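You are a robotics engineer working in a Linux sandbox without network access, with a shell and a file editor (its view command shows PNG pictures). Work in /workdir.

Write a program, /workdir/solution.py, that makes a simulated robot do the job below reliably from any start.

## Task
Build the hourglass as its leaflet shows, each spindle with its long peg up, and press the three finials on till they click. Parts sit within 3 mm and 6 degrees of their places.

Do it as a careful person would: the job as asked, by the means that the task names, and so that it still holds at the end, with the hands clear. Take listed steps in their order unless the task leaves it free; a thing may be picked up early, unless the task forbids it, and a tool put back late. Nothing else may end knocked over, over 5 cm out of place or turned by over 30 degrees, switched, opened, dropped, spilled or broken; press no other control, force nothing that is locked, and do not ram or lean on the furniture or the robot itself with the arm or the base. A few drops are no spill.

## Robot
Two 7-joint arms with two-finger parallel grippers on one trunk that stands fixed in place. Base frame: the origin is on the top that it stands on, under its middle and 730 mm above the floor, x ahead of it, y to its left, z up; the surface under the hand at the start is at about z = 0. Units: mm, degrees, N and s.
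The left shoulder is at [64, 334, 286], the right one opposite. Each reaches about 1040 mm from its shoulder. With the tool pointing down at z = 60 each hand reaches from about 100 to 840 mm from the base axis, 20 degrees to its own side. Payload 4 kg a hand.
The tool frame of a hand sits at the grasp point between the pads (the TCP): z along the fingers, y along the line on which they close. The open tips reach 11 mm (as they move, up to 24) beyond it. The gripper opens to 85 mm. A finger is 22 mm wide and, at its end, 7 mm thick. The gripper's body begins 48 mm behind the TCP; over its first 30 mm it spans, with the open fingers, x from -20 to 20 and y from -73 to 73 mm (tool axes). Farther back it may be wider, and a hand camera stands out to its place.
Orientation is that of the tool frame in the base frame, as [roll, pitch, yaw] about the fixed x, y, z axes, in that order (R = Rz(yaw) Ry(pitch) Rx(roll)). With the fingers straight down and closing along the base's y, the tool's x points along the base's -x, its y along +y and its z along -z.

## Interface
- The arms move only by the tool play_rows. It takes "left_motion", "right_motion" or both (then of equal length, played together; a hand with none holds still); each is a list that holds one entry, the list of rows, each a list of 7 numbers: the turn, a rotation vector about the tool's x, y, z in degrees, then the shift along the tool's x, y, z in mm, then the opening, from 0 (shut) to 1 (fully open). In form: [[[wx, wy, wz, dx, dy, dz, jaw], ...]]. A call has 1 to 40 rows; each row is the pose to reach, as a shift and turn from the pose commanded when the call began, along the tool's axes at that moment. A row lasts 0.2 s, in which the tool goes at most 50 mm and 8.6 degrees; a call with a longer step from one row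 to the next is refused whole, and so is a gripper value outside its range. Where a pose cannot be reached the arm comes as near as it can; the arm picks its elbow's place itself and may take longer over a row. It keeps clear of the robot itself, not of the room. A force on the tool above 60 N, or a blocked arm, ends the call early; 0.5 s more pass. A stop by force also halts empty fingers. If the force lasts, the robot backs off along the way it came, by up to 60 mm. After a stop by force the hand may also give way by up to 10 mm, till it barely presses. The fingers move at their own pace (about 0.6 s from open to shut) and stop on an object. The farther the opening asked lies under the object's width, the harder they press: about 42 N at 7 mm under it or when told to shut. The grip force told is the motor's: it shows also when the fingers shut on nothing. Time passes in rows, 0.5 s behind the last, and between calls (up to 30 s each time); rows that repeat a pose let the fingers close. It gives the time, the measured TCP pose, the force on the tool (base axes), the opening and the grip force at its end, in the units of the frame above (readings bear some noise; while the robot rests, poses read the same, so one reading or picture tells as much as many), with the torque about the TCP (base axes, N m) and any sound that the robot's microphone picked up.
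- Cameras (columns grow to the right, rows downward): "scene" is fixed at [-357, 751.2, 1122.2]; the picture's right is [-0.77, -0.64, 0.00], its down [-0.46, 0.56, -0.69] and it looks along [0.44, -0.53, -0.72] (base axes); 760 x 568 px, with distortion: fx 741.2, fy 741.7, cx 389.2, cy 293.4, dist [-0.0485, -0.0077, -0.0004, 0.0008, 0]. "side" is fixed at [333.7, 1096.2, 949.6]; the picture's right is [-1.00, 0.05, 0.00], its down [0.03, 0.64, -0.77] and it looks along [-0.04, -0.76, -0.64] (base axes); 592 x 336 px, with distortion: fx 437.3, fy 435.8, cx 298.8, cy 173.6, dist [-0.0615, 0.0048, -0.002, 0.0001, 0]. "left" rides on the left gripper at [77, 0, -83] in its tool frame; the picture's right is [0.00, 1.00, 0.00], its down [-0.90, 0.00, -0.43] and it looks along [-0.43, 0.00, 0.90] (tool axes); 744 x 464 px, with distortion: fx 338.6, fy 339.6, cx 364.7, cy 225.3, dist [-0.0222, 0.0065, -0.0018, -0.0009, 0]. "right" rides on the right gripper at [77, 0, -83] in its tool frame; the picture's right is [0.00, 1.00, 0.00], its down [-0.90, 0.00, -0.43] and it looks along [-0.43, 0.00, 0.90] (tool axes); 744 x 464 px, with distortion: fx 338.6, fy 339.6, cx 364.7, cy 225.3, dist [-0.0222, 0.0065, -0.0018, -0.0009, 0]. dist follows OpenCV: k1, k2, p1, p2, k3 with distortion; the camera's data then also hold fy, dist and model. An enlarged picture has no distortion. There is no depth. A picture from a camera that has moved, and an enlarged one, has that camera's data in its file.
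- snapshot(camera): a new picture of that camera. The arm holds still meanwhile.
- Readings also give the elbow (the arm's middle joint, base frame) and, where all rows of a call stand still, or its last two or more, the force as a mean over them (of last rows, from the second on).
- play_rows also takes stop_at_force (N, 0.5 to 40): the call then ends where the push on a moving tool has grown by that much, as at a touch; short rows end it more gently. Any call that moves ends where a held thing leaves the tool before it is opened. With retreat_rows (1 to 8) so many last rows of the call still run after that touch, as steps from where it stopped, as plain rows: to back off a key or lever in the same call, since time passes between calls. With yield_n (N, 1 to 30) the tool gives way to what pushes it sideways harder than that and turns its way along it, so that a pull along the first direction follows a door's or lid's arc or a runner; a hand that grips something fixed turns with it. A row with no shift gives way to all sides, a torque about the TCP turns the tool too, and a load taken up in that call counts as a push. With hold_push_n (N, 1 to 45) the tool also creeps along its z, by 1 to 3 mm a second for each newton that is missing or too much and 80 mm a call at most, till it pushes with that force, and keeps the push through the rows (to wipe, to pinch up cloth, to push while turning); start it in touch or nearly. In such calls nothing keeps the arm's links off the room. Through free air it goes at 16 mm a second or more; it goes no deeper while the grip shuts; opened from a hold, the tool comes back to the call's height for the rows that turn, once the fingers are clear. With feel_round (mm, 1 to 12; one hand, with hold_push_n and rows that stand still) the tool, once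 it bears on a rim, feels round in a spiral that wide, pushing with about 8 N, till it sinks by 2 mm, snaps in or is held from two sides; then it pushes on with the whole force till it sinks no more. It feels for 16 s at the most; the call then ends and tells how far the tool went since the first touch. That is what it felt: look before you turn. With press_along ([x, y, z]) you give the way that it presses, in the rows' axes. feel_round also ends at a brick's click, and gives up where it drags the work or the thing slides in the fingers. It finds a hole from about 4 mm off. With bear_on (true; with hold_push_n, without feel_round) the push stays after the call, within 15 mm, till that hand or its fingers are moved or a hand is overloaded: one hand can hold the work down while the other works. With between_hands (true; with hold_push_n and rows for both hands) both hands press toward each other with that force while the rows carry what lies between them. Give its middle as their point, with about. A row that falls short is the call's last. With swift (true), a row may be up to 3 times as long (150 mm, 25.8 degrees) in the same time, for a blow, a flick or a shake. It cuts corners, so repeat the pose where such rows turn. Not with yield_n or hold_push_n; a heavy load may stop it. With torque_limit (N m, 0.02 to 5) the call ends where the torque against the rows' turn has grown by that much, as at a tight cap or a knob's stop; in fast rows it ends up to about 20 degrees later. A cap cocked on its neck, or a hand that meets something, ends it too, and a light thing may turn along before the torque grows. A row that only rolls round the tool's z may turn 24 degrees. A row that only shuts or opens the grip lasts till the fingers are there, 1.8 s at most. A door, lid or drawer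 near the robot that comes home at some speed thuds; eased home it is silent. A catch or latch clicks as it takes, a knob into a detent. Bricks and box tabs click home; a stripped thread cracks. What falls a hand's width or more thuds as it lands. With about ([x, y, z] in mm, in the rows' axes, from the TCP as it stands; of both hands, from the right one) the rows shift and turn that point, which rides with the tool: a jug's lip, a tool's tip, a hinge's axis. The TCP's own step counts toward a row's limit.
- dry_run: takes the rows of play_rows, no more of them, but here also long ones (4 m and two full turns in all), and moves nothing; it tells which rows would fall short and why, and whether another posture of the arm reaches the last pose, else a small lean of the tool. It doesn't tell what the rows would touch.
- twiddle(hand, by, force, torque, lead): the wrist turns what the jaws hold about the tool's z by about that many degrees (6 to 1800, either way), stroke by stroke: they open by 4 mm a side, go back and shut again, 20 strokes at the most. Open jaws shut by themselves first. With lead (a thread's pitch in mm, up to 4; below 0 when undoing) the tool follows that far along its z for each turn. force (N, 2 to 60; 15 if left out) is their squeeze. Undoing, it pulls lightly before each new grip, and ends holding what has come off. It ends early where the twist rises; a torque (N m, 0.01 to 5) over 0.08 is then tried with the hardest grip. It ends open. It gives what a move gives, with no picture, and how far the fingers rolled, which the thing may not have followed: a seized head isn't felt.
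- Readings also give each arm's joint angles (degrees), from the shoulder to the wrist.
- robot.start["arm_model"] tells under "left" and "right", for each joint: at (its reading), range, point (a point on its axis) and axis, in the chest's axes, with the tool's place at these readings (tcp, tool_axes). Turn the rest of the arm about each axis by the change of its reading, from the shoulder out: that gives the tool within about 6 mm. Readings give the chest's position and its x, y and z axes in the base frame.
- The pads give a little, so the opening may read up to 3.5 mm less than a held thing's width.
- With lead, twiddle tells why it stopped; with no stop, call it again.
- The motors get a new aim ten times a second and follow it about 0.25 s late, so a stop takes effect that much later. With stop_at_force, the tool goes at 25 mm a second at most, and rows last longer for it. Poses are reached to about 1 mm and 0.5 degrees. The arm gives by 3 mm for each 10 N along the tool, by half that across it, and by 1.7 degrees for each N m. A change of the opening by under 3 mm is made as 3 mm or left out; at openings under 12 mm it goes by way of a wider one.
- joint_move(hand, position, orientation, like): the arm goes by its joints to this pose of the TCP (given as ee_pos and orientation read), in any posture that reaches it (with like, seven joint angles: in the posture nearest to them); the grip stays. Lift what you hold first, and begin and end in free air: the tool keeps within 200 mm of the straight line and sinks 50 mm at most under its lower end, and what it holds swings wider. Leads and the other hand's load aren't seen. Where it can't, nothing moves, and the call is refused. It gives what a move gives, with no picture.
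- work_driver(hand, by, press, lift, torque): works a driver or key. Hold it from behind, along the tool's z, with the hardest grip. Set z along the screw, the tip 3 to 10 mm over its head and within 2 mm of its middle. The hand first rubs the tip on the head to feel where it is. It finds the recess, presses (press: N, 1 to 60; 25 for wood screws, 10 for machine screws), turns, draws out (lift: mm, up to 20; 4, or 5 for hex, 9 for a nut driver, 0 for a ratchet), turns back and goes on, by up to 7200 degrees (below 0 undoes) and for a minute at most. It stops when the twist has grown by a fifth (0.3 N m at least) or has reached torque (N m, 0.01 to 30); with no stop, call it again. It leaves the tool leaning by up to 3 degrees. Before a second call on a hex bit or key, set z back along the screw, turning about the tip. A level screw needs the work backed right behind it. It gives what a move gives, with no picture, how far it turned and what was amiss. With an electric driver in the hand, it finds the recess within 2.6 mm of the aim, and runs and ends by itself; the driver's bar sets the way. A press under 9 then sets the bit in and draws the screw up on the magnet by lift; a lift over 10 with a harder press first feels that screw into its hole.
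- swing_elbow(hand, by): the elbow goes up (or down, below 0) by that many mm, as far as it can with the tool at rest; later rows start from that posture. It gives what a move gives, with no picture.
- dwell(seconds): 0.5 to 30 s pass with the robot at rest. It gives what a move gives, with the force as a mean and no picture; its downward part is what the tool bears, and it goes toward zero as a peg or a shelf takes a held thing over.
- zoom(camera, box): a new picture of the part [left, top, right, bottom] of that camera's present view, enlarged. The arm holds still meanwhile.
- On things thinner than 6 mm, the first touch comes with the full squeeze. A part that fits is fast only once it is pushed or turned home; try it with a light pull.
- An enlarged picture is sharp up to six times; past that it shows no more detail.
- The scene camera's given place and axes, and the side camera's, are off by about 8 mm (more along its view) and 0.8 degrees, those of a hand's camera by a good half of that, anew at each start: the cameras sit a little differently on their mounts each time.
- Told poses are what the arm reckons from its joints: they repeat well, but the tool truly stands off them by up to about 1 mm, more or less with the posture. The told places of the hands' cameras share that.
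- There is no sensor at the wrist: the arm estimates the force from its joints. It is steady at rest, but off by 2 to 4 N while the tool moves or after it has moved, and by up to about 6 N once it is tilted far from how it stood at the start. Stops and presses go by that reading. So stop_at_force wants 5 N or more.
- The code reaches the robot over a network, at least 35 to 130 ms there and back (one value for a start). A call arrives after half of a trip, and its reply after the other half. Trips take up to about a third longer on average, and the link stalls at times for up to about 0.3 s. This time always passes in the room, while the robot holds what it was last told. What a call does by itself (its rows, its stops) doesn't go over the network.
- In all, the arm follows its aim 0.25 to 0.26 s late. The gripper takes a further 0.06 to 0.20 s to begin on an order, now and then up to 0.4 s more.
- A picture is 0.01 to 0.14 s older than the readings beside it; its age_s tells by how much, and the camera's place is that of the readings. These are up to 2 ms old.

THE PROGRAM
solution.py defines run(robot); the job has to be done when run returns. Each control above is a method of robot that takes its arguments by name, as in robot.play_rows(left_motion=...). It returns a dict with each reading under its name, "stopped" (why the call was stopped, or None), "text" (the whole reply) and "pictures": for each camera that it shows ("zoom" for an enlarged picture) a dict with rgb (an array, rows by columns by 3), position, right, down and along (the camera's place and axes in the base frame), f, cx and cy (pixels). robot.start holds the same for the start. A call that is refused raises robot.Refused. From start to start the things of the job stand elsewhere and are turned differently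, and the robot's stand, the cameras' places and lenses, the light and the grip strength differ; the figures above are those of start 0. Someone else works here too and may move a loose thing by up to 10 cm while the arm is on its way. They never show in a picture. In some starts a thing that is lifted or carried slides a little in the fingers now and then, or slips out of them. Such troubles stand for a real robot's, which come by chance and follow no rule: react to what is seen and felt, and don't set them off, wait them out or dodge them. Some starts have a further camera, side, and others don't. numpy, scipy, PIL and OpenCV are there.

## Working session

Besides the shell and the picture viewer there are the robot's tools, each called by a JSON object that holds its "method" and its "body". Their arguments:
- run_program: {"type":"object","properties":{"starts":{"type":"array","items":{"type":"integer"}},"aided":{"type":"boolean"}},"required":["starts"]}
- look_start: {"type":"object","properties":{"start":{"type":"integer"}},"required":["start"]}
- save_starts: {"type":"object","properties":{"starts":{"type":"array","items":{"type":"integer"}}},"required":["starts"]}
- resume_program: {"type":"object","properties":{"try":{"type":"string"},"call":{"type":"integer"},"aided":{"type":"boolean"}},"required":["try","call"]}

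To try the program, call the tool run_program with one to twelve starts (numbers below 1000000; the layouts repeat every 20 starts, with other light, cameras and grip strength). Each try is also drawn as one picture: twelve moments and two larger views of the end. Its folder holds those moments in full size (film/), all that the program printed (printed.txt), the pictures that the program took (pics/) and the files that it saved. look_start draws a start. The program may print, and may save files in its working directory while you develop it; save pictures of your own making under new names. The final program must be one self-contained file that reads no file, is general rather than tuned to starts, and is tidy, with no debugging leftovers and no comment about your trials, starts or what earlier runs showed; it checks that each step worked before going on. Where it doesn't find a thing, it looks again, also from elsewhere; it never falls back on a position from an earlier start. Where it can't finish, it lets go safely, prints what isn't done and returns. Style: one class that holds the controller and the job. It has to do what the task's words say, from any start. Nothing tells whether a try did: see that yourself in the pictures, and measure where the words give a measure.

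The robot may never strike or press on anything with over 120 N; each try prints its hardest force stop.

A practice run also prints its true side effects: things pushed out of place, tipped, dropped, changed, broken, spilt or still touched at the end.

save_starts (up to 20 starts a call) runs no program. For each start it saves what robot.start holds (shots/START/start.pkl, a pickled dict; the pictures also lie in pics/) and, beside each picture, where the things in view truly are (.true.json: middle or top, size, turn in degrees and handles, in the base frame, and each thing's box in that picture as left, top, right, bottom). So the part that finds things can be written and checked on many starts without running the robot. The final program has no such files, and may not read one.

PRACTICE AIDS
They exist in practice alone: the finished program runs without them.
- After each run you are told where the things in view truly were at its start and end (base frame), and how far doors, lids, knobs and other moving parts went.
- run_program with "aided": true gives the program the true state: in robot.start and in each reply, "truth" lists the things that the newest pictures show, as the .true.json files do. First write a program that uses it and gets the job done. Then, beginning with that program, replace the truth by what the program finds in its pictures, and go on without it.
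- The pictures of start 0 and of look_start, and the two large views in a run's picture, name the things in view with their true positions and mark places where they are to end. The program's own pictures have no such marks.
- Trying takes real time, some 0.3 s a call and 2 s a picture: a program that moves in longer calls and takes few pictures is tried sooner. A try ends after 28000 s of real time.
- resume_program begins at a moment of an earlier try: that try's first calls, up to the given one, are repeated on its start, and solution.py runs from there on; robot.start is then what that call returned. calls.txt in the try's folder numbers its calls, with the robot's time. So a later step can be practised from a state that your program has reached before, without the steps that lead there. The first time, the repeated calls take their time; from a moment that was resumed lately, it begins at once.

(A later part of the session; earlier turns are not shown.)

```bash
cd /workdir; cat src/30_motion.py
```

```text
class HourglassBuilder:
    """Finds the parts, moves the arms and puts the hourglass together.

    A move or a check that fails raises RuntimeError; the step is then taken up again from where things stand.
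    """

    def __init__(self, robot):
        self.robot = robot
        self.state = dict(robot.start)
        chest = np.array(self.state['chest position'])
        self.arms = {hand: arm_from_model(self.state['arm_model'][hand], chest) for hand in HANDS}
        self.jaw = dict.fromkeys(HANDS, JAW_SPAN)
        self.load = dict.fromkeys(HANDS)
        self.parts, self.serial = [], itertools.count(1)
        self.last_seen, self.clicks, self.vain_searches, self.foot_confirmed = {}, 0, 0, False
        self.cradle, self.cloud, self.clutter = [], np.zeros((0, 3)), None
        self.ground, self.walls, self.sills = 0, np.zeros(len(HEADINGS)), np.zeros(len(HEADINGS))
        self.mount = {hand: np.linalg.inv(self.tool(hand)) @ camera_pose(robot.start['pictures'][hand]) for hand in HANDS}
        self.correction = {}
        self.random = np.random.default_rng(0)

    # ------------------------------------------------------------------------------------ readings

    def call(self, control, **arguments):
        """Calls a control of the robot, keeps its readings, and notices clicks and lost parts."""
        reply = getattr(self.robot, control)(**arguments)
        self.state.update(reply)
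        self.clicks += bool(re.search('heard:.*(snap|click)', reply['text']))
        for hand, load in self.load.items():
            if load and (self.width(hand) < 4 or f'({hand} hand): the held thing left' in (reply['stopped'] or '')):
                self.load[hand], load.part.pose = None, self.tool(hand) @ load.pose
                self.strike_off(load.part)
                raise RuntimeError(f'the {load.kind} has slipped out of the {hand} hand')
        return reply

    def tool(self, hand):
        rotation = Rotation.from_euler('xyz', self.state[hand + '_orientation'], degrees=True).as_matrix()
        return pose_of(self.state[hand + '_ee_pos'], rotation)

    def posture(self, hand):
        return np.array(self.state[hand + '_joint angles'])

    def width(self, hand):
        return self.state[hand + '_width']

    # --------------------------------------------------------------------------------- bookkeeping

    def note(self, kind, pose):
        """Enters a part. It gets a place when it is built in."""
        part = SimpleNamespace(kind=kind, name=f'{kind} {next(self.serial)}', pose=pose, place=None,
                               stray=False, clicked=False, misses=[])
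        self.parts.append(part)
        if kind == 'foot':
            part.place = np.eye(4)
        if kind == 'spindle' and abs(pose[2, 3] - CRADLE_HEIGHT) < 1e-3:
            self.cradle.append(block('cradle', [-25, -68, 0], [25, 68, 17],
                                     pose_of(pose[:3, 3] * [1, 1, 0], axes_from(UP, np.cross(pose[:3, 2], UP)))))
        return part

    def strike_off(self, part):
        self.parts = [other for other in self.parts if other is not part]
        self.last_seen[part.kind] = centre_of(part.kind, part.pose)

    def missing(self):
        return [kind for kind, count in COUNTS.items() if sum(part.kind == kind for part in self.parts) < count]

    def built(self):
        return [part for part in self.parts if part.place is not None]

    def part_at(self, place):
        return next((part for part in self.built() if np.allclose(part.place, place)), None)

    def foot(self):
        return self.part_at(np.eye(4))

    def move_assembly(self, pose):
        for part in self.built():
            part.pose = pose @ part.place

    # ------------------------------------------------------------------------------- keeping clear

    def distance_to_walls(self, points):
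        """How far points lie inside the room, as far as that is known along each heading."""
        reach, heights = points[..., :2] @ HEADINGS.T, points[..., 2]
        beside, over = (self.sills - reach).min(-1), np.maximum(SILL_LOW - heights, heights - SILL_HIGH)
        return np.minimum((self.walls - reach).min(-1), np.hypot(np.maximum(beside, 0), np.maximum(over, 0)))

    def trunk(self):
        """The parts of the robot that don't move: the camera stand and the base of each arm."""
        pole = pose_of([10, 0, 85], turn([0, -14, 0]))
        solids = [cylinder('stand', np.eye(4), 50, 0, 70), block('stand', [-105, -28, 55], [86, 28, 102]),
                  cylinder('stand', pole, 26, 0, 650), cylinder('stand', pole, 110, 650, 950)]
        for hand, arm in self.arms.items():
            solids += [cylinder(hand, pose_of(arm.shoulder), *bulk) for bulk in ((50, -286, -70), (64, -70, 50))]
        return solids

    def solids(self):
        """Everything that stands still, as cylinders and blocks."""
        held = [load.part.name for load in self.load.values() if load]
        parts = [cylinder(part.name, part.pose, *bulk) for part in self.parts if part.name not in held
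                 for bulk in BULK[part.kind]]
        return [block('table', [-2000, -2000, -100], [2000, 2000, self.ground])] + self.trunk() + parts + self.cradle

    def balls(self, hand, postures, opening, load):
        """The moving part of an arm as balls: centres, radii, and which of them are finger tips or the held part."""
        tools, places, _ = forward(self.arms[hand], postures)
        shoulder, elbow, wrist = places[:, 1, None], places[:, 3, None], places[:, 5, None]
        links = np.concatenate([shoulder + (elbow - shoulder) * np.linspace(0.3, 1, 6)[:, None],
                                elbow + (wrist - elbow) * np.linspace(0.2, 1, 5)[:, None]], 1)
        local, tips = hand_balls(opening or (GRIP[load.kind][0] if load else 0), load)
        centres = np.concatenate([links, local[:, :3] @ tools[:, :3, :3].transpose(0, 2, 1) + tools[:, None, :3, 3]], 1)
        radii = np.r_[50, 50, 50, 52, 56, 58, 54, 48, 44, 48, 52, local[:, 3]]
        return centres, radii, np.r_[np.zeros(links.shape[1], bool), tips]

    def arm_now(self, hand):
        centres, radii, _ = self.balls(hand, self.posture(hand), self.jaw[hand], self.load[hand])
        return centres[0], radii

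    def clearance(self, hand, postures, opening, load, touch=(), other=None):
        """The least gap for each posture. Tips may touch the things named; other: balls of the other arm."""
        centres, radii, tips = self.balls(hand, postures, opening, load)
        least = (self.distance_to_walls(centres) - radii).min(1)
        for solid in self.solids():
            if not (load and solid[0] == load.part.name):
                some = ~tips if solid[0] in touch else slice(8 if solid[0] == hand else 0, None)
                least = np.minimum(least, (distance_to_solid(centres[:, some], solid) - radii[some]).min(1))
        if self.clutter:
            least = np.minimum(least, (self.clutter.query(centres, distance_upper_bound=120)[0] - radii).min(1) - 8)
        own = np.linalg.norm(centres[:, 12:, None] - centres[:, None, :3], axis=3) - radii[12:, None] - radii[:3]
        least = np.minimum(least, own.min((1, 2)))
        if other is not None:
            least = np.minimum(least, gaps_to_balls(centres, radii, *other))
        return least

    # ------------------------------------------------------------------------------------ planning

    def plan(self, hand, strokes, opening, load=None, touch=(), costs=0.0, other=None, least=3.0):
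        """Chooses among strokes, each a list of tool poses, and finds the postures for it.

        Returns None if no stroke is both within reach and clear.
        """
        if not len(strokes):
            return None
        arm, strokes = self.arms[hand], np.array(strokes)
        postures, index = rough_postures(arm, strokes[:, -1])
        keep = joint_room(arm, postures).min(1) > -5
        postures, index = postures[keep], index[keep]
        track, cost = np.zeros((len(index), 0, 7)), (costs + np.zeros(len(strokes)))[index]
        for step in reversed(range(strokes.shape[1])):
            if not len(index):
                return None
            postures, arrived = follow(arm, postures, strokes[index, step])
            track = np.concatenate([postures[:, None], track], 1)
            keep = arrived & (joint_room(arm, postures) > [8, 5, 8, 3, 8, 5, 8]).all(1)
            postures, index, track, cost = postures[keep], index[keep], track[keep], cost[keep]
        if not len(index):
            return None
        cost = cost + np.max([awkwardness(arm, track[:, step]) for step in range(track.shape[1])], 0)
        cost += np.abs(track[:, 0] - self.posture(hand)) @ [0.12, 0.12, 0.12, 0.05, 0.08, 0.08, 0.04]
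        cost += np.maximum(620 - forward(arm, track[:, -1])[1][:, 3, 2], 0) / 8
        best = None
        for batch in np.array_split(np.argsort(cost), 1 + len(cost) // 150):
            if best and best.cost < cost[batch[0]]:
                break
            gaps = self.clearance(hand, track[batch].reshape(-1, 7), opening, load, touch, other).reshape(len(batch), -1)
            total = cost[batch] + 2.5 * np.maximum(30 - gaps.min(1), 0) + 2 * np.maximum(30 - gaps[:, 0], 0)
            total[(gaps.min(1) < least) | (gaps[:, 0] < least + 6)] = np.inf
            pick = np.argmin(total)
            if total[pick] < (best.cost if best else np.inf):
                chosen = batch[pick]
                best = SimpleNamespace(hand=hand, cost=total[pick], poses=strokes[index[chosen]], track=track[chosen],
                                       opening=opening, load=load)
        return best

    def detours(self, hand, start, goal, trees):
        """Stacks of postures to go round by: straight above the way, then ever farther off it and off the ways found."""
        arm = self.arms[hand]
        line = np.tile(np.linspace(start, goal, 5), (5, 1))
        raised = forward(arm, line)[0]
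        raised[:, 2, 3] += np.repeat([30, 60, 100, 150, 220], 5)
        postures, arrived = follow(arm, line, raised, 8)
        yield postures[arrived]
        for spread in (8, 15, 25, 40, 60):
            yield start + (goal - start) * self.random.uniform(0, 1, (120, 1)) + self.random.normal(0, spread, (120, 7))
            reached = [way[-1] for way in min(trees, key=len)]
            yield self.random.choice(reached, 120) + self.random.normal(0, spread / 2, (120, 7))

    def route(self, hand, goal, margin):
        """Postures that lead to the goal along clear straight lines in joint space, or None."""
        arm, start, other = self.arms[hand], self.posture(hand), self.arm_now(OTHER[hand])

        def gaps(postures):
            return self.clearance(hand, postures, self.jaw[hand], self.load[hand], other=other)

        ends = np.array([start, goal])
        at_ends = gaps(ends)

        def clear(a, b):
            line = np.linspace(a, b, 2 + int(np.abs(b - a) @ [1, 1, 0.8, 0.8, 0.5, 0.5, 0.2] / 3))
            wanted = np.minimum(margin, (at_ends - 3 + np.abs(line[:, None] - ends).max(2) * margin / 50).min(1))
            return all((gaps(line[some]) >= wanted[some]).all() for some in (slice(None, None, 6), slice(None)))

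        def length(*way):
            return np.linalg.norm(np.diff(way, axis=0) * [1, 1, 1, 1, 0.7, 0.7, 0.3], axis=1).sum()

        def reach(tree, via):
            nearest = sorted(tree[1:], key=lambda way: length(way[-1], via))[:2]
            return next((way + [via] for way in tree[:1] + nearest if clear(way[-1], via)), None)

        if clear(start, goal):
            return [goal]
        trees = [[start]], [[goal]]
        for vias in self.detours(hand, start, goal, trees):
            vias = vias[joint_room(arm, vias).min(1) > 6]
            for via in sorted(vias[gaps(vias) > margin + 5], key=lambda via: length(start, via, goal))[:25] if len(vias) else []:
                leaving, arriving = (reach(tree, via) for tree in trees)
                if leaving and arriving:
                    return leaving[1:] + arriving[-2::-1]
                for tree, way in zip(trees, (leaving, arriving)):
                    tree += [way] if way else []
        return None

    # -------------------------------------------------------------------------------------- moving

    def hop(self, hand, goal, depth=0):
        """A straight move in joint space, in pieces so short that the tool hardly leaves its chord."""
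        start = self.posture(hand)
        tools = forward(self.arms[hand], np.linspace(start, goal, 11))[0]
        places = tools[:, :3, 3]
        bulge = np.linalg.norm(places - np.linspace(places[0], places[-1], 11), axis=1).max()
        if depth > 3 or (bulge < 90 and places[:, 2].min() > places[[0, -1], 2].min() - 30):
            angles = Rotation.from_matrix(tools[-1, :3, :3]).as_euler('xyz', degrees=True)
            with contextlib.suppress(self.robot.Refused):
                reply = self.call('joint_move', hand=hand, position=places[-1].tolist(), orientation=angles.tolist(),
                                  like=goal.tolist())
                if reply['stopped']:
                    raise RuntimeError(f'the {hand} arm was {reply["stopped"]}')
                return
            if depth > 2:
                raise RuntimeError(f'the {hand} arm refuses its way')
        self.hop(hand, (start + goal) / 2, depth + 1)
        self.hop(hand, goal, depth + 1)

    def swept_by(self, plan):
        centres, radii, _ = self.balls(plan.hand, plan.track, plan.opening, plan.load)
        return centres.reshape(-1, 3), np.tile(radii, len(centres))

    def in_the_way(self, plan):
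        """Whether the other arm stands in the way of a planned stroke."""
        centres, radii = self.arm_now(OTHER[plan.hand])
        return gaps_to_balls(centres[None], radii, *self.swept_by(plan))[0] < 45

    def park(self, hand, keep_off=None):
        """Raises an arm to a resting place on its own side."""
        side = np.sign(self.arms[hand].shoulder[1])
        spots = list(itertools.product((150, 240, 330, 440), side * np.array([100, 200, 300, 430, 580]), (400, 520, 640)))
        poses = [[pose_of(spot, axes_from(-UP, x))] for spot in spots for x in ([1, 0, 0], [0, 1, 0], [0, -1, 0])]
        costs = np.repeat([abs(abs(y) - 430) / 10 for _, y, _ in spots], 3)
        other = self.arm_now(OTHER[hand])
        if keep_off is not None:
            other = np.r_[other[0], keep_off[0]], np.r_[other[1], keep_off[1] + 25]
        plan = self.plan(hand, poses, self.jaw[hand], self.load[hand], costs=costs, other=other, least=10)
        if not plan:
            raise RuntimeError(f'there is no resting place for the {hand} arm')
        self.travel(plan, make_room=False)

    def travel(self, plan, make_room=True):
        """Brings an arm to the start of a planned stroke; the other arm makes room."""
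        hand = plan.hand
        if make_room and self.in_the_way(plan):
            self.park(OTHER[hand], self.swept_by(plan))
        way = self.route(hand, plan.track[0], 25)
        if not way and make_room:
            sweep = np.r_[np.linspace(self.posture(hand), plan.track[0], 6), plan.track]
            self.park(OTHER[hand], self.swept_by(SimpleNamespace(**vars(plan) | {'track': sweep})))
            way = self.route(hand, plan.track[0], 25)
        way = way or self.route(hand, plan.track[0], 12)
        if not way:
            raise RuntimeError(f'there is no clear way for the {hand} arm')
        for posture in way:
            self.hop(hand, posture)

    def slide(self, hand, goal=None, pace=30.0, opening=None, wait=0, **options):
        """Moves the tool along a straight line, by pace mm a row, and sets the fingers."""
        if opening is not None:
            self.jaw[hand] = opening
        shift, twist = np.zeros((2, 3)) if goal is None else gap_between(self.tool(hand), goal)
        count = int(np.clip(np.ceil(max(np.linalg.norm(shift) / pace, np.linalg.norm(twist) / 6)), 1, 40 - wait))
        shares = np.minimum(np.arange(1, count + wait + 1) / count, 1)
        rows = [[*(twist * share).tolist(), *(shift * share).tolist(), self.jaw[hand] / JAW_SPAN] for share in shares]
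        return self.call('play_rows', **{hand + '_motion': [rows]}, **options)

    def rise(self, hand, by):
        self.slide(hand, shifted(self.tool(hand), UP * by), pace=15)

    def lower(self, hand, goal, above, beyond=0.0):
        """Lines the tool up above a goal and lowers it till it is there or touches. Returns the height left."""
        for pose, pace in ((shifted(goal, UP * above), 5), (shifted(goal, UP * above), 5), (shifted(goal, -UP * beyond), 3)):
            if self.slide(hand, pose, pace, stop_at_force=10)['stopped']:
                break
        return self.tool(hand)[2, 3] - goal[2, 3]

    def bear_down(self, hand, push, goal=None, **options):
        down = self.tool(hand)[:3, :3].T @ -UP
        self.slide(hand, goal, wait=4, hold_push_n=push, press_along=down.tolist(), **options)
```

```bash
cd /workdir; cat src/40_look.py
```

```text
    # ------------------------------------------------------------------------------------- looking

    def view(self, hand, bodies=None, margin=12):
        """A new view from a hand's camera; given bodies (kind, pose), an enlarged one of them."""
        if bodies:
            wide, eye = self.robot.start['pictures'][hand], self.tool(hand) @ self.mount[hand]
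            size = np.array(np.shape(wide['rgb'])[1::-1])
            points = np.concatenate([carry_over(pose, rings_of(kind)) for kind, pose in bodies])
            pixels = np.clip(project(SimpleNamespace(pose=eye, lens=lens_of(wide)), points), 0, size)
            spare = margin * wide['f'] / np.linalg.norm(points.mean(0) - eye[:3, 3])
            half = size / 2 * np.clip(((np.ptp(pixels, axis=0) + 2 * spare) / size).max(), 0.2, 0.99)
            middle = np.clip((pixels.min(0) + pixels.max(0)) / 2, half, size - half)
            box = np.r_[middle - half, middle + half].astype(int).tolist()
            view = view_of(self.call('zoom', camera=hand, box=box)['pictures']['zoom'])
        else:
            view = view_of(self.call('snapshot', camera=hand)['pictures'][hand])
        view.hand, view.pose, view.slack = hand, self.tool(hand) @ self.mount[hand], CAMERA_SLACK
        view.fingers = [finger for either in HANDS for finger in finger_blocks(self.tool(either), self.width(either))]
        view.balls = [np.concatenate(column) for column in zip(*map(self.arm_now, HANDS))]
        view.blind = covered_by(view, *view.balls)
        return self.calibrated(view)

    def calibrated(self, view):
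        if view.hand in self.correction:
            view = corrected(view, self.correction[view.hand])
            view.slack = CAMERA_SLACK / 1000
        return view

    def in_sight(self, eyes, target):
        """Whether nothing stands between each eye and the target."""
        ways = target + (eyes - target)[:, None] * np.linspace(0.15, 0.9, 30)[:, None]
        clear = np.ones(len(ways), bool)
        for solid in self.solids()[1:]:
            clear &= distance_to_solid(ways, solid).min(1) > 5
        return clear & (self.clutter.query(ways, distance_upper_bound=20)[0].min(1) > 12 if self.clutter else True)

    def watch(self, target, distances, hands, steps=((0, 0, 0),), rolls=range(0, 360, 60), aside=0, earlier=()):
        """Brings a camera to look down at a target, away from earlier eyes, with room for some steps in its own axes."""
        ways = [turn([0, 0, bearing]) @ turn([0, lean, 0]) @ UP for lean in (10, 25, 42) for bearing in range(0, 360, 45)]
        eyes = np.array([target + way * distance for way in ways for distance in distances])
        costs = np.array([angle_between(way, UP) / 2 for way in ways for _ in distances])
        costs += 100 * ~self.in_sight(eyes, target) + sum(60 * (np.linalg.norm(eyes - eye, axis=1) < 200) for eye in earlier)
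        cameras = [pose_of(eye, axes_from(target - eye, [1, 0, 0]) @ turn([0, 0, roll]) @ turn([-10, aside, 0]))
                   for eye in eyes for roll in rolls]
        plans = [self.plan(hand, [[camera @ pose_of(step) @ np.linalg.inv(self.mount[hand]) for step in steps]
                                  for camera in cameras], JAW_SPAN, costs=np.repeat(costs, len(rolls)), least=10)
                 for hand in hands if not self.load[hand]]
        for plan in sorted(filter(None, plans), key=lambda plan: plan.cost + 40 * self.in_the_way(plan)):
            with contextlib.suppress(RuntimeError):
                self.travel(plan)
                self.slide(plan.hand, opening=JAW_SPAN)
                return plan
        return None

    def scan(self, target, distances, hands=HANDS, earlier=()):
        """Three views of a target from places close together, or none if no camera gets there."""
        plan = self.watch(target, distances, hands, ((45, 0, 0), (0, 0, 0), (0, 45, 0)), earlier=earlier)
        if not plan:
            return []
        views = [self.view(plan.hand)]
        for pose in plan.poses[1:]:
            self.slide(plan.hand, pose, wait=1)
            views.append(self.view(plan.hand))
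        return views

    def recognise(self, views, wanted, slack, near=None):
        """The fits of wanted parts to the views, the best first. slack: how far they may be off a rest, up and in tilt."""
        fits, tried = [], []
        for overlap, kind, pose in sightings(views[0], wanted):
            centre = centre_of(kind, pose)
            if near is not None and np.linalg.norm(centre - near) > 140 or self.behind_clutter(views[0], centre):
                continue
            rivals = [rival for rival in tried if np.linalg.norm(centre_of(*rival[:2]) - centre) < 30]
            if len(rivals) > 7 or any(overlap < earlier - 0.15 or other == kind and abs(place[2, 3] - pose[2, 3]) < 1
                                      and angle_between(place[:3, 2], pose[:3, 2]) < 25 for other, place, earlier in rivals):
                continue
            tried.append((kind, pose, overlap))
            if kind in DISCS:
                pose = turned_to_holes(views[0], kind, pose)
            fits.append(fit_part(views, kind, pose, (4, 4, *slack, slack[1], 5), self.screens(centre)))
        return sorted((fit for fit in fits if fit.evidence > 0), key=lambda fit: -fit.evidence)

    def screens(self, centre):
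        """The built parts that may hide what stands at a place."""
        bodies = [(part.kind, part.pose) for part in self.built()]
        return bodies if len(bodies) > 1 and np.linalg.norm(self.foot().pose[:3, 3] - centre) < 300 else []

    def behind_clutter(self, view, centre):
        """Whether clutter covers a place, so that what seems to stand there is a picture on a leaflet."""
        ways = np.linspace([centre, centre], [view.pose[:3, 3], centre + 300 * UP], 60).reshape(-1, 3)
        return bool(self.clutter) and self.clutter.query(ways[ways[:, 2] > 2 * centre[2] + 22])[0].min(initial=99) < 9

    def note_parts(self, scans, wanted, slack):
        """Enters the missing parts that some scans show."""
        fits = [fit for views in scans for fit in self.recognise(views, wanted, slack)]
        for fit in sorted(fits, key=lambda fit: -fit.evidence):
            if fit.kind in self.missing() and not any(overlapping(fit, part) for part in self.parts):
                self.note(fit.kind, at_rest(fit.kind, fit.pose))
        self.sort_cloud()

    # ---------------------------------------------------------------------- finding room and parts

    def fence_in(self):
        """Draws the hands back. Until more is seen, the arms keep to the room that they take up, high over the table."""
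        self.ground = 280
        for hand in HANDS:
            tool = self.tool(hand)
            self.slide(hand, shifted(tool, np.r_[-60 * unit(tool[:2, 3]), 20]), opening=JAW_SPAN)
            self.rise(hand, max(self.ground + 50 - tool[2, 3], 0))
        shoulders = np.array([arm.shoulder for arm in self.arms.values()]), [130, 130]
        centres, radii = (np.concatenate(column) for column in zip(shoulders, *map(self.arm_now, HANDS)))
        reach = centres[:, :2] @ HEADINGS.T + radii[:, None] + 25
        self.walls, self.sills = reach.max(0), reach[centres[:, 2] - radii < SILL_HIGH].max(0)

    def map_room(self, views):
        """Adds what a scan shows to the cloud of things round about. No wall can stand nearer than what is seen."""
        points = 10 * np.unique(np.round(stereo_points(views[1], views[::2]) / 10), axis=0)
        centres, radii = views[1].balls
        keep = (points[:, 2] > -20) & ((np.linalg.norm(points[:, None] - centres, axis=2) - radii).min(1) > 30)
        for solid in self.trunk():
            keep &= distance_to_solid(points, solid) > 50
        self.cloud = np.unique(np.r_[self.cloud, points[keep]], axis=0)
        indoors = keep & (points[:, 2] < SILL_LOW) & (np.linalg.norm(points[:, :2] - views[1].pose[:2, 3], axis=1) < 800)
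        if len(spots := np.unique(points[indoors, :2], axis=0)) > 20:
            reach = np.sort(spots @ HEADINGS.T, axis=0)[-20] - 15
            self.walls, self.sills = np.maximum(self.walls, reach), np.maximum(self.sills, reach - SILL_DEPTH)
        self.sort_cloud()

    def sort_cloud(self):
        """What stands tall in the cloud, other than the parts, is clutter to keep clear of."""
        for part in self.parts:
            for bulk in BULK[part.kind]:
                self.cloud = self.cloud[distance_to_solid(self.cloud, cylinder('', part.pose, *bulk)) > 32]
        tall = self.cloud[self.cloud[:, 2] > 40]
        if len(tall) > 20:
            self.clutter = cKDTree(tall[cKDTree(tall).query_ball_point(tall, 30, return_length=True) > 12])

    def unexplored(self, scans):
        """A spot next to clutter that no scan has shown, if there is one."""
        spots = self.clutter.data if self.clutter else np.zeros((0, 3))
        spots = spots[self.distance_to_walls(spots) > 40]
        spots = np.concatenate([spots + step for step in 80 * np.r_[np.eye(3), -np.eye(3)[:2]]])
        spots = spots[(spots[:, 2] < 330) & (np.linalg.norm(spots, axis=1) < 950)]
        for views in scans:
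            spots = spots[~np.all([shows(view, spots) for view in views], 0)]
        return spots[cKDTree(spots).query_ball_point(spots, 150, return_length=True).argmax()] if len(spots) > 60 else None

    def stations(self, scans):
        """Places to scan, with the hands to do it: below each hand, round the table, then what is left to see."""
        for hand in HANDS:
            yield self.tool(hand)[:3, 3] * [1, 1, 0] + [80, 0, 0], [hand]
        for station in STATIONS:
            yield station, HANDS
        for _ in range(4):
            if (spot := self.unexplored(scans)) is not None:
                yield spot, HANDS

    def take_stock(self, scans):
        """Lists the parts afresh, as they lie before the work begins."""
        self.parts, self.cradle, self.last_seen = [], [], {}
        usual = {kind: rests[:1] for kind, rests in RESTS.items()}
        self.note_parts([list(map(self.calibrated, views)) for views in scans], usual, (0.5, 0.1))

    def survey(self):
        """Looks over the whole table from high up, calibrates the cameras, and reads the parts' places anew."""
        self.fence_in()
        scans = []
        for target, hands in self.stations(scans):
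            if views := self.scan(target, (480, 580, 680), hands):
                scans.append(views)
                self.map_room(views)
        self.ground = 0
        self.take_stock(scans)
        for hand in HANDS:
            self.calibrate(hand)
        self.take_stock(scans)

    def views_round(self, hand, part):
        """Enlarged views of a part, each with the camera turned another way."""
        for roll, distance, aside in ((0, 170, 15), (90, 280, -20), (180, 170, -15), (270, 280, 20)):
            if self.watch(centre_of(part.kind, part.pose), (distance, distance + 50), [hand],
                          rolls=(roll - 20, roll, roll + 20), aside=aside):
                self.measure_part(hand, part)
                yield self.view(hand, [(part.kind, part.pose)], 25)

    def calibrate(self, hand):
        """Finds how a camera sits on its mount, from views of one part all round."""
        home, fits = [330, self.arms[hand].shoulder[1] / 2, 0], []
        dislike = {'foot': 0, 'top': 0, 'spindle': 150, 'seat': 300, 'finial': 400, 'glass': 600}
        for part in sorted(self.parts, key=lambda part: np.linalg.norm(part.pose[:3, 3] - home) + dislike[part.kind]):
            with contextlib.suppress(RuntimeError):
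                if len(views := list(self.views_round(hand, part))) > 2:
                    fits += [fit_camera(views, *body) for body in look_alikes(part.kind, part.pose)]
            if any(fit.share > 0.68 for fit in fits) or len(fits) > 5:
                break
        if not any(fit.share > 0.55 for fit in fits):
            raise RuntimeError(f'the {hand} camera cannot be calibrated')
        self.correction[hand] = max(fits, key=lambda fit: fit.share).correction

    def lookouts(self, near):
        """Scans of a place from two sides, then round about it, then over the whole table."""
        for hand in HANDS:
            self.park(hand)
        near, eyes = near * [1, 1, 0], []
        around = [near + 200 * turn([0, 0, angle])[:, 0] for angle in (0, 180, 60, 240, 120, 300)]
        for number, target in enumerate([near, near, *around, near] + list(STATIONS)):
            if views := self.scan(target, (330, 400, 470) if number < 9 else (450, 550), earlier=eyes):
                eyes.append(views[0].pose[:3, 3])
                yield views

    def search(self, kind, place):
        """Finds a missing part, however it lies. It may also have fallen into its place."""
        for views in self.lookouts(self.last_seen.pop(kind, np.array([330.0, 0, 0]))):
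            floors = [0, CRADLE_FLOOR] + [part.place[2, 3] + BULK[part.kind][0][2] for part in self.built() if part.kind in DISCS]
            rests = [(floor + height, tilt) for floor in floors for height, tilt in RESTS[kind]]
            self.note_parts([views, views[::-1]], {kind: rests}, (4, 6))
            if kind in self.missing() and self.foot() and self.in_place(views, kind, place):
                self.note(kind, self.foot().pose @ place).place = place
            if kind not in self.missing():
                self.parts[-1].stray = True
                return
        self.vain_searches += 1
        raise RuntimeError(f'a {kind} is nowhere to be seen')

    def find_assembly(self):
        """Finds the foot, with all that is built on it, after it has been moved."""
        disc = max((part for part in self.built() if part.kind in DISCS), key=lambda part: part.place[2, 3])
        bodies = [(part.kind, part.place) for part in self.built()]
        for views in self.lookouts(disc.pose[:3, 3]):
            poses = [fit.pose @ spin(angle) @ np.linalg.inv(disc.place) for angle in (0, 120, 240)
                     for fit in self.recognise(views, {disc.kind: [(disc.place[2, 3], 0)]}, (0.5, 0.1))]
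            fits = [fit_bodies(views, bodies, pose, (2, 2, 0.5, 0.1, 0.1, 2)) for pose in poses]
            if fits and (fit := max(fits, key=lambda fit: fit.share)).share > 0.55:
                return self.move_assembly(at_rest('foot', fit.pose))
        self.vain_searches += 1
        raise RuntimeError('the foot is nowhere to be seen')

    # ------------------------------------------------------------------------- measuring close by

    def measure_part(self, hand, part):
        """Measures a loose part below a hand. One that isn't there is struck off."""
        views, centre = [self.view(hand)], centre_of(part.kind, part.pose)
        rest = part.pose[2, 3], angle_between(part.pose[:3, 2], UP)
        fits = self.recognise(views, {part.kind: [rest]}, (0.3, 0.3), centre)
        fits.append(fit_part(views, part.kind, part.pose, (3, 3, 0.3, 0.3, 0.3, 3), self.screens(centre)))
        fits = [fit for fit in fits if fit.evidence > 0
                and not any(overlapping(fit, other) for other in self.parts if other is not part)]
        if not fits:
            self.strike_off(part)
            raise RuntimeError(f'the {part.kind} is not where it was')
        fit = max(fits, key=lambda fit: fit.share - np.linalg.norm(centre_of(part.kind, fit.pose) - centre) / 1000)
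        part.pose = aligned(part.kind, at_rest(part.kind, fit.pose), part.pose)

    def measure_load(self, hand):
        """Measures how a part sits between the fingers: it may have slid or swung."""
        load = self.load[hand]
        views = [self.view(hand, [(load.kind, self.tool(hand) @ load.pose)], 15)]
        tool = self.tool(hand)
        pads = tool @ pose_of([0, 0, tip_reach(GRIP[load.kind][0]) - GRIP[load.kind][2]])
        slack = (1.5, 0.6, 2.5, 0.5, 3, 1 if load.kind == 'top' else 1e-3)

        def best_of(sags, swings, reaches):
            poses = [shifted(nudge(pads, [0, 0, 0, 0, swing, 0]) @ tool @ load.pose, -UP * sag) for sag in sags for swing in swings]
            fits = (fit_part(views, load.kind, pose, slack, reach=reach, frame=pads) for pose in poses for reach in reaches)
            return max(fits, key=lambda fit: fit.evidence)

        fit = best_of([0], (0, 5, -5), (1.2, 3))
        if fit.share < GOOD_SHARE[load.kind]:
            slid = best_of((0, -5, 5, 10, 18), (0, 10, -10, 20, -20, 32, -32, 45, -45), [3])
            fit = slid if slid.share > fit.share + 0.03 else fit
        if fit.evidence > 0:
            load.pose = np.linalg.inv(tool) @ fit.pose

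    def fit_hosts(self, views, kind, others):
        """The fit of the parts that take a part of this kind. others: further bodies that may hide them."""
        hosts = [(part.kind, part.place) for part in self.built() if part.kind in HOSTS[kind] and part.kind != 'glass']
        others = others + [(part.kind, part.pose) for part in self.built() if part.kind not in HOSTS[kind]]
        return fit_bodies(views, hosts, at_rest('foot', self.foot().pose), (3, 3, 0.5, 0.1, 0.1, 3), others)

    def measure_assembly(self, hand):
        """Measures where the hosts of the held part stand."""
        load = self.load[hand]
        views = [self.view(hand, [(part.kind, part.pose) for part in self.built() if part.kind in HOSTS[load.kind]])]
        fit = self.fit_hosts(views, load.kind, [(load.kind, self.tool(hand) @ load.pose)])
        if fit.share > 0.5:
            self.move_assembly(fit.pose)
        elif not self.foot_confirmed:
            self.find_assembly()
            self.foot_confirmed = True
            raise RuntimeError('the foot had to be looked for')
        self.foot_confirmed = False

    def in_place(self, views, kind, place):
        """Whether the views show a part of this kind in its place."""
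        hosts = self.fit_hosts(views, kind, [(kind, self.foot().pose @ place)])
        others = [(part.kind, hosts.pose @ part.place) for part in self.built()]
        fit = fit_part(views, kind, hosts.pose @ place, (0.5, 0.5, 3, 2, 2, 1 if kind == 'top' else 1e-3), others, 2)
        off = centre_of(kind, fit.pose) - centre_of(kind, hosts.pose @ place)
        return fit.evidence > 0 and np.linalg.norm(off) < 3 and angle_between(fit.pose[:3, 2], UP) < 5
```

```bash
cd /workdir; cat src/50_job.py src/90_run.py; cat dev/harness.py dev/job1.py
```

```text
    # ------------------------------------------------------------------------------------ handling

    def take_plan(self, hand, part, grasp):
        """The best way to come down on a part with a grasp, turned about the part's axis."""
        width, upright = GRIP[part.kind][0], abs(part.pose[2, 2]) > 0.95
        pose = part.pose if upright or part.kind == 'top' else aligned(part.kind, part.pose, pose_of(rotation=turn([0, -90, 0])))
        floor = carry_over(pose, rings_of(part.kind))[:, 2].min() + 1.5
        tools = [pose @ spin(angle) @ grasp for angle in range(0, 360, 120 if part.kind == 'top' else 15)]
        tools = [shifted(tool, UP * max(floor - lowest_tip(tool, width), 0)) for tool in tools
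                 if angle_between(tool[:3, 2], -UP) < 56 and abs(tool[2, 1]) < 0.3]
        costs = np.array([angle_between(tool[:3, 2], -UP) + 100 * abs(tool[2, 1]) for tool in tools])
        for missed in part.misses:
            costs += [3 * max(60 - np.linalg.norm(gap_between(missed, tool)[1]), 0) for tool in tools]
        strokes = [[shifted(tool, UP * height) for height in (75, 25, 0)] for tool in tools]
        touch = ['table', 'cradle', part.name] + [other.name for other in self.built() if other.kind in DISCS and floor > 10]
        return self.plan(hand, strokes, width + 18, touch=touch, costs=costs)

    def put_plan(self, hand, load, place):
        """The best way to bring a held part to its place: a look from above, down into it, and away."""
        grasp, depth = np.linalg.inv(load.pose), DEPTH[load.kind]
        width, _, _, lowest = GRIP[load.kind]
        if angle_between(grasp[:3, 2], -UP) > 55 or lowest_tip(grasp, width) < lowest - 1.5:
            return None
        target, outward = self.foot().pose @ place, self.foot().pose[:3, :3] @ place[:3, 3] * [1, 1, 0] / HOLE_CIRCLE
        tools = [target @ spin(angle) @ grasp for angle in range(0, 360, 120 if load.kind == 'top' else 15)]
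        tools = [tool for tool in tools if abs(tool[:3, 1] @ outward) < 0.75]
        strokes = []
        for tool in tools:
            aside = 25 * outward if load.kind == 'spindle' else -tool[:3, 0] * [1, 1, 0] * {'top': 45, 'finial': 15}.get(load.kind, 0)
            strokes.append([shifted(tool, step) for step in (aside + UP * (depth + 25), UP * (depth + 5), 0, UP * 75)])
        costs = np.array([angle_between(tool[:3, 2], -UP) + 15 * (1 - tool[:3, 0] @ outward) for tool in tools])
        if load.kind == 'spindle' and strokes:
            eyes = np.array([(stroke[0] @ self.mount[hand])[:3, 3] for stroke in strokes])
            marks = [carry_over(self.foot().pose @ spin(angle), [58, 0, FOOT_FACE]) for angle in range(0, 360, 45)]
            costs += 120 * np.mean([~self.in_sight(eyes, mark) for mark in marks], 0)
        touch = [part.name for part in self.built() if part.kind in HOSTS[load.kind]]
        return self.plan(hand, strokes, width + 12, load, touch, costs)

    def holding(self, part, grasp):
        return SimpleNamespace(part=part, kind=part.kind, pose=np.linalg.inv(grasp))

    def best_grasp(self, hand, part, place):
        """The grasp with which a hand would best put a spindle in its place, and the cost; or None."""
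        plans = (self.put_plan(hand, self.holding(part, grasp_on(part.kind, tilt)), place) for tilt in TILTS[:7])
        return next(filter(None, plans), None)

    def fetch(self, kind, place):
        """Picks up a part with the hand and the grasp that lead best to its place."""
        parts = [part for part in self.parts if part.kind == kind and part.place is None]
        if not parts or kind in self.last_seen:
            return self.search(kind, place)
        parts, offers = [part for part in parts if part.stray] or parts, []
        for (cost, grasp), hand in itertools.product(grasps_on(kind), HANDS):
            if offers and min(offers)[0] < 2 * cost + 60:
                break
            if plans := [(plan, part) for part in parts if (plan := self.take_plan(hand, part, grasp))]:
                plan, part = min(plans, key=lambda offer: offer[0].cost)
                onward = (self.best_grasp(OTHER[hand], part, place) if kind == 'spindle'
                          else self.put_plan(hand, self.holding(part, grasp), place))
                offers.append((cost + plan.cost + (onward.cost if onward else 300), len(offers), plan, part))
        if not offers:
            raise RuntimeError(f'neither hand can get at the {kind}')
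        self.take(*min(offers)[2:])

    def take(self, plan, part):
        hand, grasp = plan.hand, np.linalg.inv(part.pose) @ plan.poses[-1]
        self.travel(plan)
        self.slide(hand, opening=plan.opening)
        self.measure_part(hand, part)
        goal = part.pose @ grasp
        self.as_planned(goal, plan.poses[-1])
        self.slide(hand, shifted(goal, UP * 75))
        if self.lower(hand, goal, 25) > 12 or not self.grip(hand, part):
            part.misses.append(goal)
            self.slide(hand, opening=plan.opening)
            self.rise(hand, 75)
            raise RuntimeError(f'the {hand} hand has missed the {part.kind}')
        self.rise(hand, 55)

    def as_planned(self, goal, planned):
        """Insists that a measured goal lies so near to the planned one that the plan still holds."""
        shift, twist = gap_between(planned, goal)
        if np.linalg.norm(shift) > 10 or np.linalg.norm(twist) > 8:
            raise RuntimeError('things have shifted since the move was planned')

    def grip(self, hand, part):
        """Shuts the fingers on a part, and tells whether they have it."""
        self.slide(hand, opening=0, wait=3)
        if abs(self.width(hand) - GRIP[part.kind][0]) > 4:
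            return False
        pose = np.linalg.inv(self.tool(hand)) @ part.pose
        across = centre_of(part.kind, pose)[1] if part.kind != 'spindle' else pose[1, 3]
        self.load[hand] = SimpleNamespace(part=part, kind=part.kind, pose=shifted(pose, [0, -across, 0]))
        return True

    def let_go(self, hand, opening):
        """Eases off, opens the fingers and leaves the part where it is."""
        load, self.load[hand] = self.load[hand], None
        load.part.pose = self.tool(hand) @ load.pose
        if (push := self.state[hand + '_ft_force'][2]) > 5:
            self.rise(hand, 0.3 * (push - 2))
        self.slide(hand, opening=opening, wait=2)

    def meetings(self, giver, grasp):
        """Pairs of plans by which both hands meet on a spindle, low over the table."""
        taker, load = OTHER[giver], self.load[giver]
        side, foot = np.sign(self.arms[taker].shoulder[1]), self.foot().pose[:3, 3]
        spots = [np.array(spot, float) for spot in itertools.product((250, 330, 410), range(-240, 241, 120), (130, 230, 330))]
        for spot in sorted(spots, key=lambda spot: 3 * spot[2] + abs(spot[1]) + abs(spot[0] - 350) + np.linalg.norm(spot - foot) / 2):
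            for axis in ([0, side, 1], [0, side, 1.7], [-0.7, side, 1.3], [0.7, side, 1.3]):
                poses = [pose_of(spot, axes_from(axis, UP)) @ spin(angle) for angle in range(0, 360, 30)]
                tools = [[tool] for pose in poses if (tool := pose @ np.linalg.inv(load.pose))[2, 2] < -0.3]
                if giving := self.plan(giver, tools, 0, load, least=25):
                    pose = giving.poses[0] @ load.pose
                    across = giving.poses[0][:3, 2]
                    strokes = [[shifted(pose_of(pose[:3, 3], axes_from(pose[:3, 2], np.cross(across, pose[:3, 2]) * way)) @ grasp,
                                        pose[:3, 2] * back) for back in (70, 35, 0)] for way in (1, -1)]
                    centres, radii, _ = self.balls(giver, giving.track, 40, None)
                    if taking := self.plan(taker, strokes, 40, other=(centres[0], radii), least=5):
                        yield giving, taking

    def hand_over(self, giver, place):
        """Passes a spindle to the other hand, which takes it from its upper end. Tells whether that is possible."""
        taker, load = OTHER[giver], self.load[giver]
        onward = self.best_grasp(taker, load.part, place)
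        if not onward or abs(load.pose[2, 2]) > 0.6:
            return False
        pairs = list(itertools.islice(self.meetings(giver, np.linalg.inv(onward.load.pose)), 6))
        if not pairs:
            return False
        giving, taking = min(pairs, key=lambda pair: pair[0].cost + pair[1].cost)
        grasp = np.linalg.inv(giving.poses[0] @ load.pose) @ taking.poses[-1]
        self.travel(giving)
        self.travel(taking, make_room=False)
        self.slide(taker, opening=40)
        self.measure_load(giver)
        load.part.pose = self.tool(giver) @ load.pose
        goal = load.part.pose @ grasp
        self.as_planned(goal, taking.poses[-1])
        before = shifted(goal, load.part.pose[:3, 2] * 55)
        self.slide(taker, before)
        if self.slide(taker, goal, pace=5, stop_at_force=10)['stopped'] or not self.grip(taker, load.part):
            self.slide(taker, opening=40)
            self.slide(taker, before, pace=15)
            raise RuntimeError(f'the {taker} hand has missed the spindle')
        self.load[giver] = None
        self.slide(giver, opening=40, wait=2)
        self.slide(giver, self.tool(giver) @ pose_of([0, 0, -70]), pace=20)
        return True

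    def set_down(self, hand):
        """Sets a held part on a free spot between the arms, upright if it can, so that it may be taken anew."""
        load = self.load[hand]
        spots = np.array(list(itertools.product(range(220, 461, 60), range(-240, 241, 60), [40])), float)
        free = np.min([distance_to_solid(spots, solid) for solid in self.solids()[1:]], 0)
        free = np.minimum(free, self.clutter.query(spots)[0]) if self.clutter else free
        dislike = np.linalg.norm(spots - [330, 0, 40], axis=1) / 8 + np.maximum(140 - free, 0)
        rests, targets, costs = RESTS[load.kind][load.kind == 'spindle':], [], []
        for spot, cost in zip(spots[np.argsort(dislike)[:8]], np.sort(dislike)):
            for (height, tilt), heading in itertools.product(rests, range(0, 360, 30)):
                for roll in range(0, 360, 180) if tilt == 90 else [0]:
                    rest = pose_of(UP * height, turn([0, 0, heading]) @ turn([0, tilt, 0]))
                    tool = aligned_grasp(rest, roll, load)
                    if angle_between(tool[:3, 2], -UP) < 66:
                        targets.append(shifted(tool, (spot - centre_of(load.kind, rest)) * [1, 1, 0]))
                        costs.append(cost + 2 * tilt + 30 * rest[0, 2])
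        plan = self.plan(hand, [[shifted(tool, UP * height) for height in (40, 0, 75)] for tool in targets],
                         GRIP[load.kind][0] + 16, load, ['table'], np.array(costs))
        if not plan:
            raise RuntimeError(f'there is no spot to set the {load.kind} on')
        target = plan.poses[1] @ load.pose
        self.travel(plan)
        self.measure_load(hand)
        goal = target @ np.linalg.inv(load.pose)
        self.as_planned(goal, plan.poses[1])
        self.lower(hand, goal, 15, 4)
        self.let_go(hand, plan.opening)
        load.part.pose = target
        self.rise(hand, 75)

    # ------------------------------------------------------------------------------------ building

    def insert(self, plan, place):
        """Lowers a held part into its place, lets go of it and looks whether it sits there."""
        hand, load, part = plan.hand, plan.load, plan.load.part
        turned_place = np.linalg.inv(self.foot().pose) @ plan.poses[2] @ load.pose
        self.travel(plan)
        self.slide(hand)
        self.measure_load(hand)
        self.measure_assembly(hand)
        goal, depth = self.foot().pose @ turned_place @ np.linalg.inv(load.pose), DEPTH[load.kind]
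        self.as_planned(goal, plan.poses[2])
        clicks, enough = self.clicks, min(depth / 2, 4.5)
        if self.lower(hand, goal, depth + 5, 6) > enough and self.clicks == clicks:
            self.bear_down(hand, 10, feel_round=3)
            if self.tool(hand)[2, 3] - goal[2, 3] > enough and self.clicks == clicks:
                self.slide(hand, shifted(goal, UP * (depth + 25)), pace=10)
                raise RuntimeError(f'the {load.kind} does not go in')
        if load.kind == 'finial':
            self.press(hand, clicks, (15, 25))
        self.let_go(hand, plan.opening)
        self.rise(hand, 75)
        part.clicked = load.kind == 'finial' and self.clicks > clicks
        if not part.clicked and not self.in_place([self.view(hand, [(load.kind, part.pose)], 45)], load.kind, place):
            self.strike_off(part)
            raise RuntimeError(f'the {load.kind} is not seen in its place')
        part.place, part.pose = place, self.foot().pose @ place

    def press(self, hand, clicks, pushes):
        """Presses down on one spot, harder and harder, till more than so many clicks have been heard."""
        spot = self.tool(hand)
        for push in pushes:
            if self.clicks == clicks:
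                self.bear_down(hand, push, shifted(spot, UP * (self.tool(hand)[2, 3] - spot[2, 3])))

    def press_home(self, part):
        """Presses a finial that sits on its peg with the tips of the shut fingers."""
        tips = [pose_of(part.pose[:3, 3] + UP * BULK['finial'][0][2]) @ spin(angle) @ pose_of(rotation=turn([180, tilt, 0]))
                for angle in range(0, 360, 30) for tilt in (0, 10, -10)]
        strokes = [[shifted(tip @ pose_of([0, 0, -tip_reach(0)]), UP * height) for height in (45, 0)] for tip in tips]
        plans = [self.plan(hand, strokes, 0, touch=[part.name], costs=np.tile([0, 30, 30], 12)) for hand in HANDS]
        if not any(plans):
            raise RuntimeError('neither hand can get at the finial')
        plan, clicks = min(filter(None, plans), key=lambda plan: plan.cost), self.clicks
        self.travel(plan)
        self.slide(plan.hand, opening=0, wait=2)
        self.lower(plan.hand, plan.poses[1], 15, 5)
        self.press(plan.hand, clicks, (15, 25, 35, 45))
        self.rise(plan.hand, 60)
        part.clicked = self.clicks > clicks
        if not part.clicked:
            raise RuntimeError('the finial does not click')

    def advance(self, kind, place):
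        """Does the next thing that a step of the leaflet needs."""
        hand = next((hand for hand in HANDS if self.load[hand]), None)
        if not self.foot():
            self.search('foot', np.eye(4))
        elif not hand:
            self.fetch(kind, place)
        elif plan := self.put_plan(hand, self.load[hand], place):
            self.insert(plan, place)
        elif kind != 'spindle' or not self.hand_over(hand, place):
            self.set_down(hand)

    def persist(self, attempts, done, action, *arguments):
        """Repeats an action, whatever setbacks it meets, till something is done. Tells whether it is."""
        for _ in range(attempts):
            if done():
                break
            try:
                action(*arguments)
            except (RuntimeError, self.robot.Refused) as setback:
                print(f'Setback: {setback}.')
        return done()

    def build(self):
        self.survey()
        for kind, place in LEAFLET:
            self.persist(ATTEMPTS, lambda: self.part_at(place) or self.vain_searches > 2, self.advance, kind, place)
            if not (part := self.part_at(place)):
                return
            if kind == 'finial':
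                self.persist(3, lambda: part.clicked, self.press_home, part)

    def undone(self):
        return [kind for kind, place in LEAFLET
                if not (part := self.part_at(place)) or kind == 'finial' and not part.clicked]

    def finish(self):
        """Sets down what is still held, takes the hands away and tells how the job stands."""
        for hand in HANDS:
            self.persist(5, lambda: not self.load[hand], self.set_down, hand)
            self.persist(3, lambda: self.tool(hand)[2, 3] > 350, self.park, hand)
        print('Not done: ' + ', '.join(self.undone()) + '.' if self.undone() else 'The hourglass is built.')


def run(robot):
    builder = HourglassBuilder(robot)
    try:
        builder.build()
    except (RuntimeError, robot.Refused) as trouble:
        print(f'Giving up: {trouble}.')
    finally:
        builder.finish()


import pickle,time,sys,traceback
np.set_printoptions(precision=2,suppress=True,linewidth=170)
KIND={'hourglass foot':'foot','cork seat':'seat','sand glass':'glass','knobbed hourglass top':'top','turned spindle':'spindle','acorn finial':'finial'}
MID={'foot':11,'seat':7,'glass':72,'top':16,'spindle':7.5,'finial':12.5}
class Logged(HourglassBuilder):
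    n=0; verbose=True
    def __init__(self,robot):
        super().__init__(robot); self.meta=[]; self.tag=''; self.real={}; self.moves=[]
    def call(self,control,**a):
        h=a.get('hand') or ('left' if 'left_motion' in a else 'right' if 'right_motion' in a else None); t=time.time(); q0=h and self.posture(h); w0=h and self.width(h)
        try: return super().call(control,**a)
        except self.robot.Refused as e:
            print('   REFUSED',control,str(e)[:150]); h=None; self.n-=1; raise
        finally:
            self.n+=1; S=self.state; self.real[control]=self.real.get(control,0)+time.time()-t
            if h:
                self.n+=0; self.moves.append((self.n,control,h,q0,self.posture(h),max(w0,self.width(h)),S['t']))
                extra=[l[:110] for l in S['text'].split('\n') if not l.startswith(('t:','left_','right_','chest','truth','head pan','force stops so','stops so')) and 'joints allow' not in l]
                print(f"  #{self.n} {control[:1]}{h[0]} t{S['t']:.0f}",*S[h+'_ee_pos'],'F',*S[h+'_ft_force'],'w',S[h+'_width'],f'({time.time()-t:.0f}s)',*extra)
    def view(self,hand,*a,**k):
        v=super().view(hand,*a,**k); v.n=self.n
        self.meta.append(dict(n=self.n,tag=self.tag,hand=hand,pose=v.pose,lens=v.lens,slack=v.slack,tool=self.tool(hand),fingers=v.fingers,balls=v.balls,truth=self.state.get('truth'),parts=[(p.kind,p.pose.copy(),p.place is not None) for p in self.parts],load=self.load[hand] and (self.load[hand].part.kind,self.load[hand].pose.copy())))
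        return v
    def true_off(self,kind,pose):
        self.known=getattr(self,'known',{})
        ts=[t for t in self.state.get('truth') or [] if KIND.get(t['name'])==kind]
        if not ts: return 'untold'
        c=carry_over(pose,[0,0,MID[kind]]); t=min(ts,key=lambda t:np.linalg.norm(t['centre']-c)); s=f"off {np.round(c-t['centre'],1)}"
        if kind in('foot','top'): s+=f" yaw {(yaw_of(pose)-t['yaw']-90+60)%120-60:.1f}"
        if kind=='spindle' and abs(pose[2,2])<.5: s+=f" yaw {(np.degrees(np.arctan2(pose[1,2],pose[0,2]))-t['yaw']-90+180)%360-180:.1f}"
        return s+f" tilt {angle_between(pose[:3,2],UP):.1f}/{t['tilt']}"
def logged_run(cls,robot):
    t=time.time(); out=sys.stdout; sys.stdout=open('log.txt','w',buffering=1); d=cls(robot)
    try: m=d.job()
    except Exception as e: traceback.print_exc(file=sys.stdout); m=repr(e)
    pickle.dump(d.meta,open('meta.pkl','wb')); pickle.dump(dict(moves=d.moves,arms=d.arms,walls=d.walls,sills=d.sills,cloud=d.cloud,clutter=d.clutter and d.clutter.data),open('moves.pkl','wb')); print({k:round(v) for k,v in d.real.items()})
    sys.stdout.close(); sys.stdout=out; print(m,'real',round(time.time()-t),'cpu',round(time.process_time()))


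def _wrap(name):
    def f(self,*a,**k):
        desc=' '.join(x if isinstance(x,str) else getattr(x,'name',None) or getattr(x,'hand','') for x in a if not isinstance(x,(list,np.ndarray,dict,tuple)))
        print(f'> {name} {desc}'); old,self.tag=self.tag,name; t=time.process_time()
        try: return getattr(super(Dev,self),name)(*a,**k)
        finally: self.tag=old
    return f
_fit_part=fit_part; LAST=[]
def fit_part(*a,**k):
    f=_fit_part(*a,**k); LAST.append(f); return f
_fit_camera=fit_camera
def fit_camera(*a):
    f=_fit_camera(*a); print('   camera',f.kind,f'{f.share:.2f}',f.correction); return f
class Dev(Logged):
    for _n in 'calibrate search find_assembly fetch take hand_over set_down insert press_home park'.split(): locals()[_n]=_wrap(_n)
    def note(self,kind,pose):
        p=super().note(kind,pose); print('   noted',p.name,centre_of(kind,pose),self.true_off(kind,pose)); return p
    def measure_part(self,hand,part):
        old=part.pose; del LAST[:]
        try: super().measure_part(hand,part)
        finally: print('   PART',part.kind,'shares',*[f'{f.share:.2f}' for f in LAST],'moved',part.pose[:3,3]-old[:3,3],self.true_off(part.kind,part.pose))
    def measure_load(self,hand):
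        L=self.load[hand]; old=L.pose; del LAST[:]
        super().measure_load(hand)
        print('   LOAD',L.kind,f'share {max(f.share for f in LAST[:6]):.2f} best {max(f.share for f in LAST):.2f} n {LAST[0].count}','moved',centre_of(L.kind,L.pose)-centre_of(L.kind,old),f'{angle_between(L.pose[:3,2],old[:3,2]):.1f}',self.true_off(L.kind,self.tool(hand)@L.pose))
    def fit_hosts(self,views,kind,others):
        old=self.foot().pose; f=super().fit_hosts(views,kind,others)
        print('   HOSTS',kind,f'share {f.share:.2f} n {f.count}','moved',f.pose[:3,3]-old[:3,3],f'{yaw_of(f.pose)-yaw_of(old):.1f}',self.true_off('foot',f.pose)); return f
    def in_place(self,views,kind,place):
        r=super().in_place(views,kind,place); f=LAST[-1]
        print('   PLACED',kind,r,f'share {f.share:.2f} n {f.count} tilt {angle_between(f.pose[:3,2],UP):.1f}',self.true_off(kind,f.pose)); return r
    def lower(self,hand,goal,*a):
        r=super().lower(hand,goal,*a); print('   lowered, left',self.tool(hand)[:3,3]-goal[:3,3]); return r
    def job(self):
        try: self.build()
        finally: self.finish()
        undone=self.undone()
        return f"undone {undone} sim {self.state['t']:.0f} calls {self.n} setbacks {open('log.txt').read().count('Setback')}"
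def run(robot): logged_run(Dev,robot)
```

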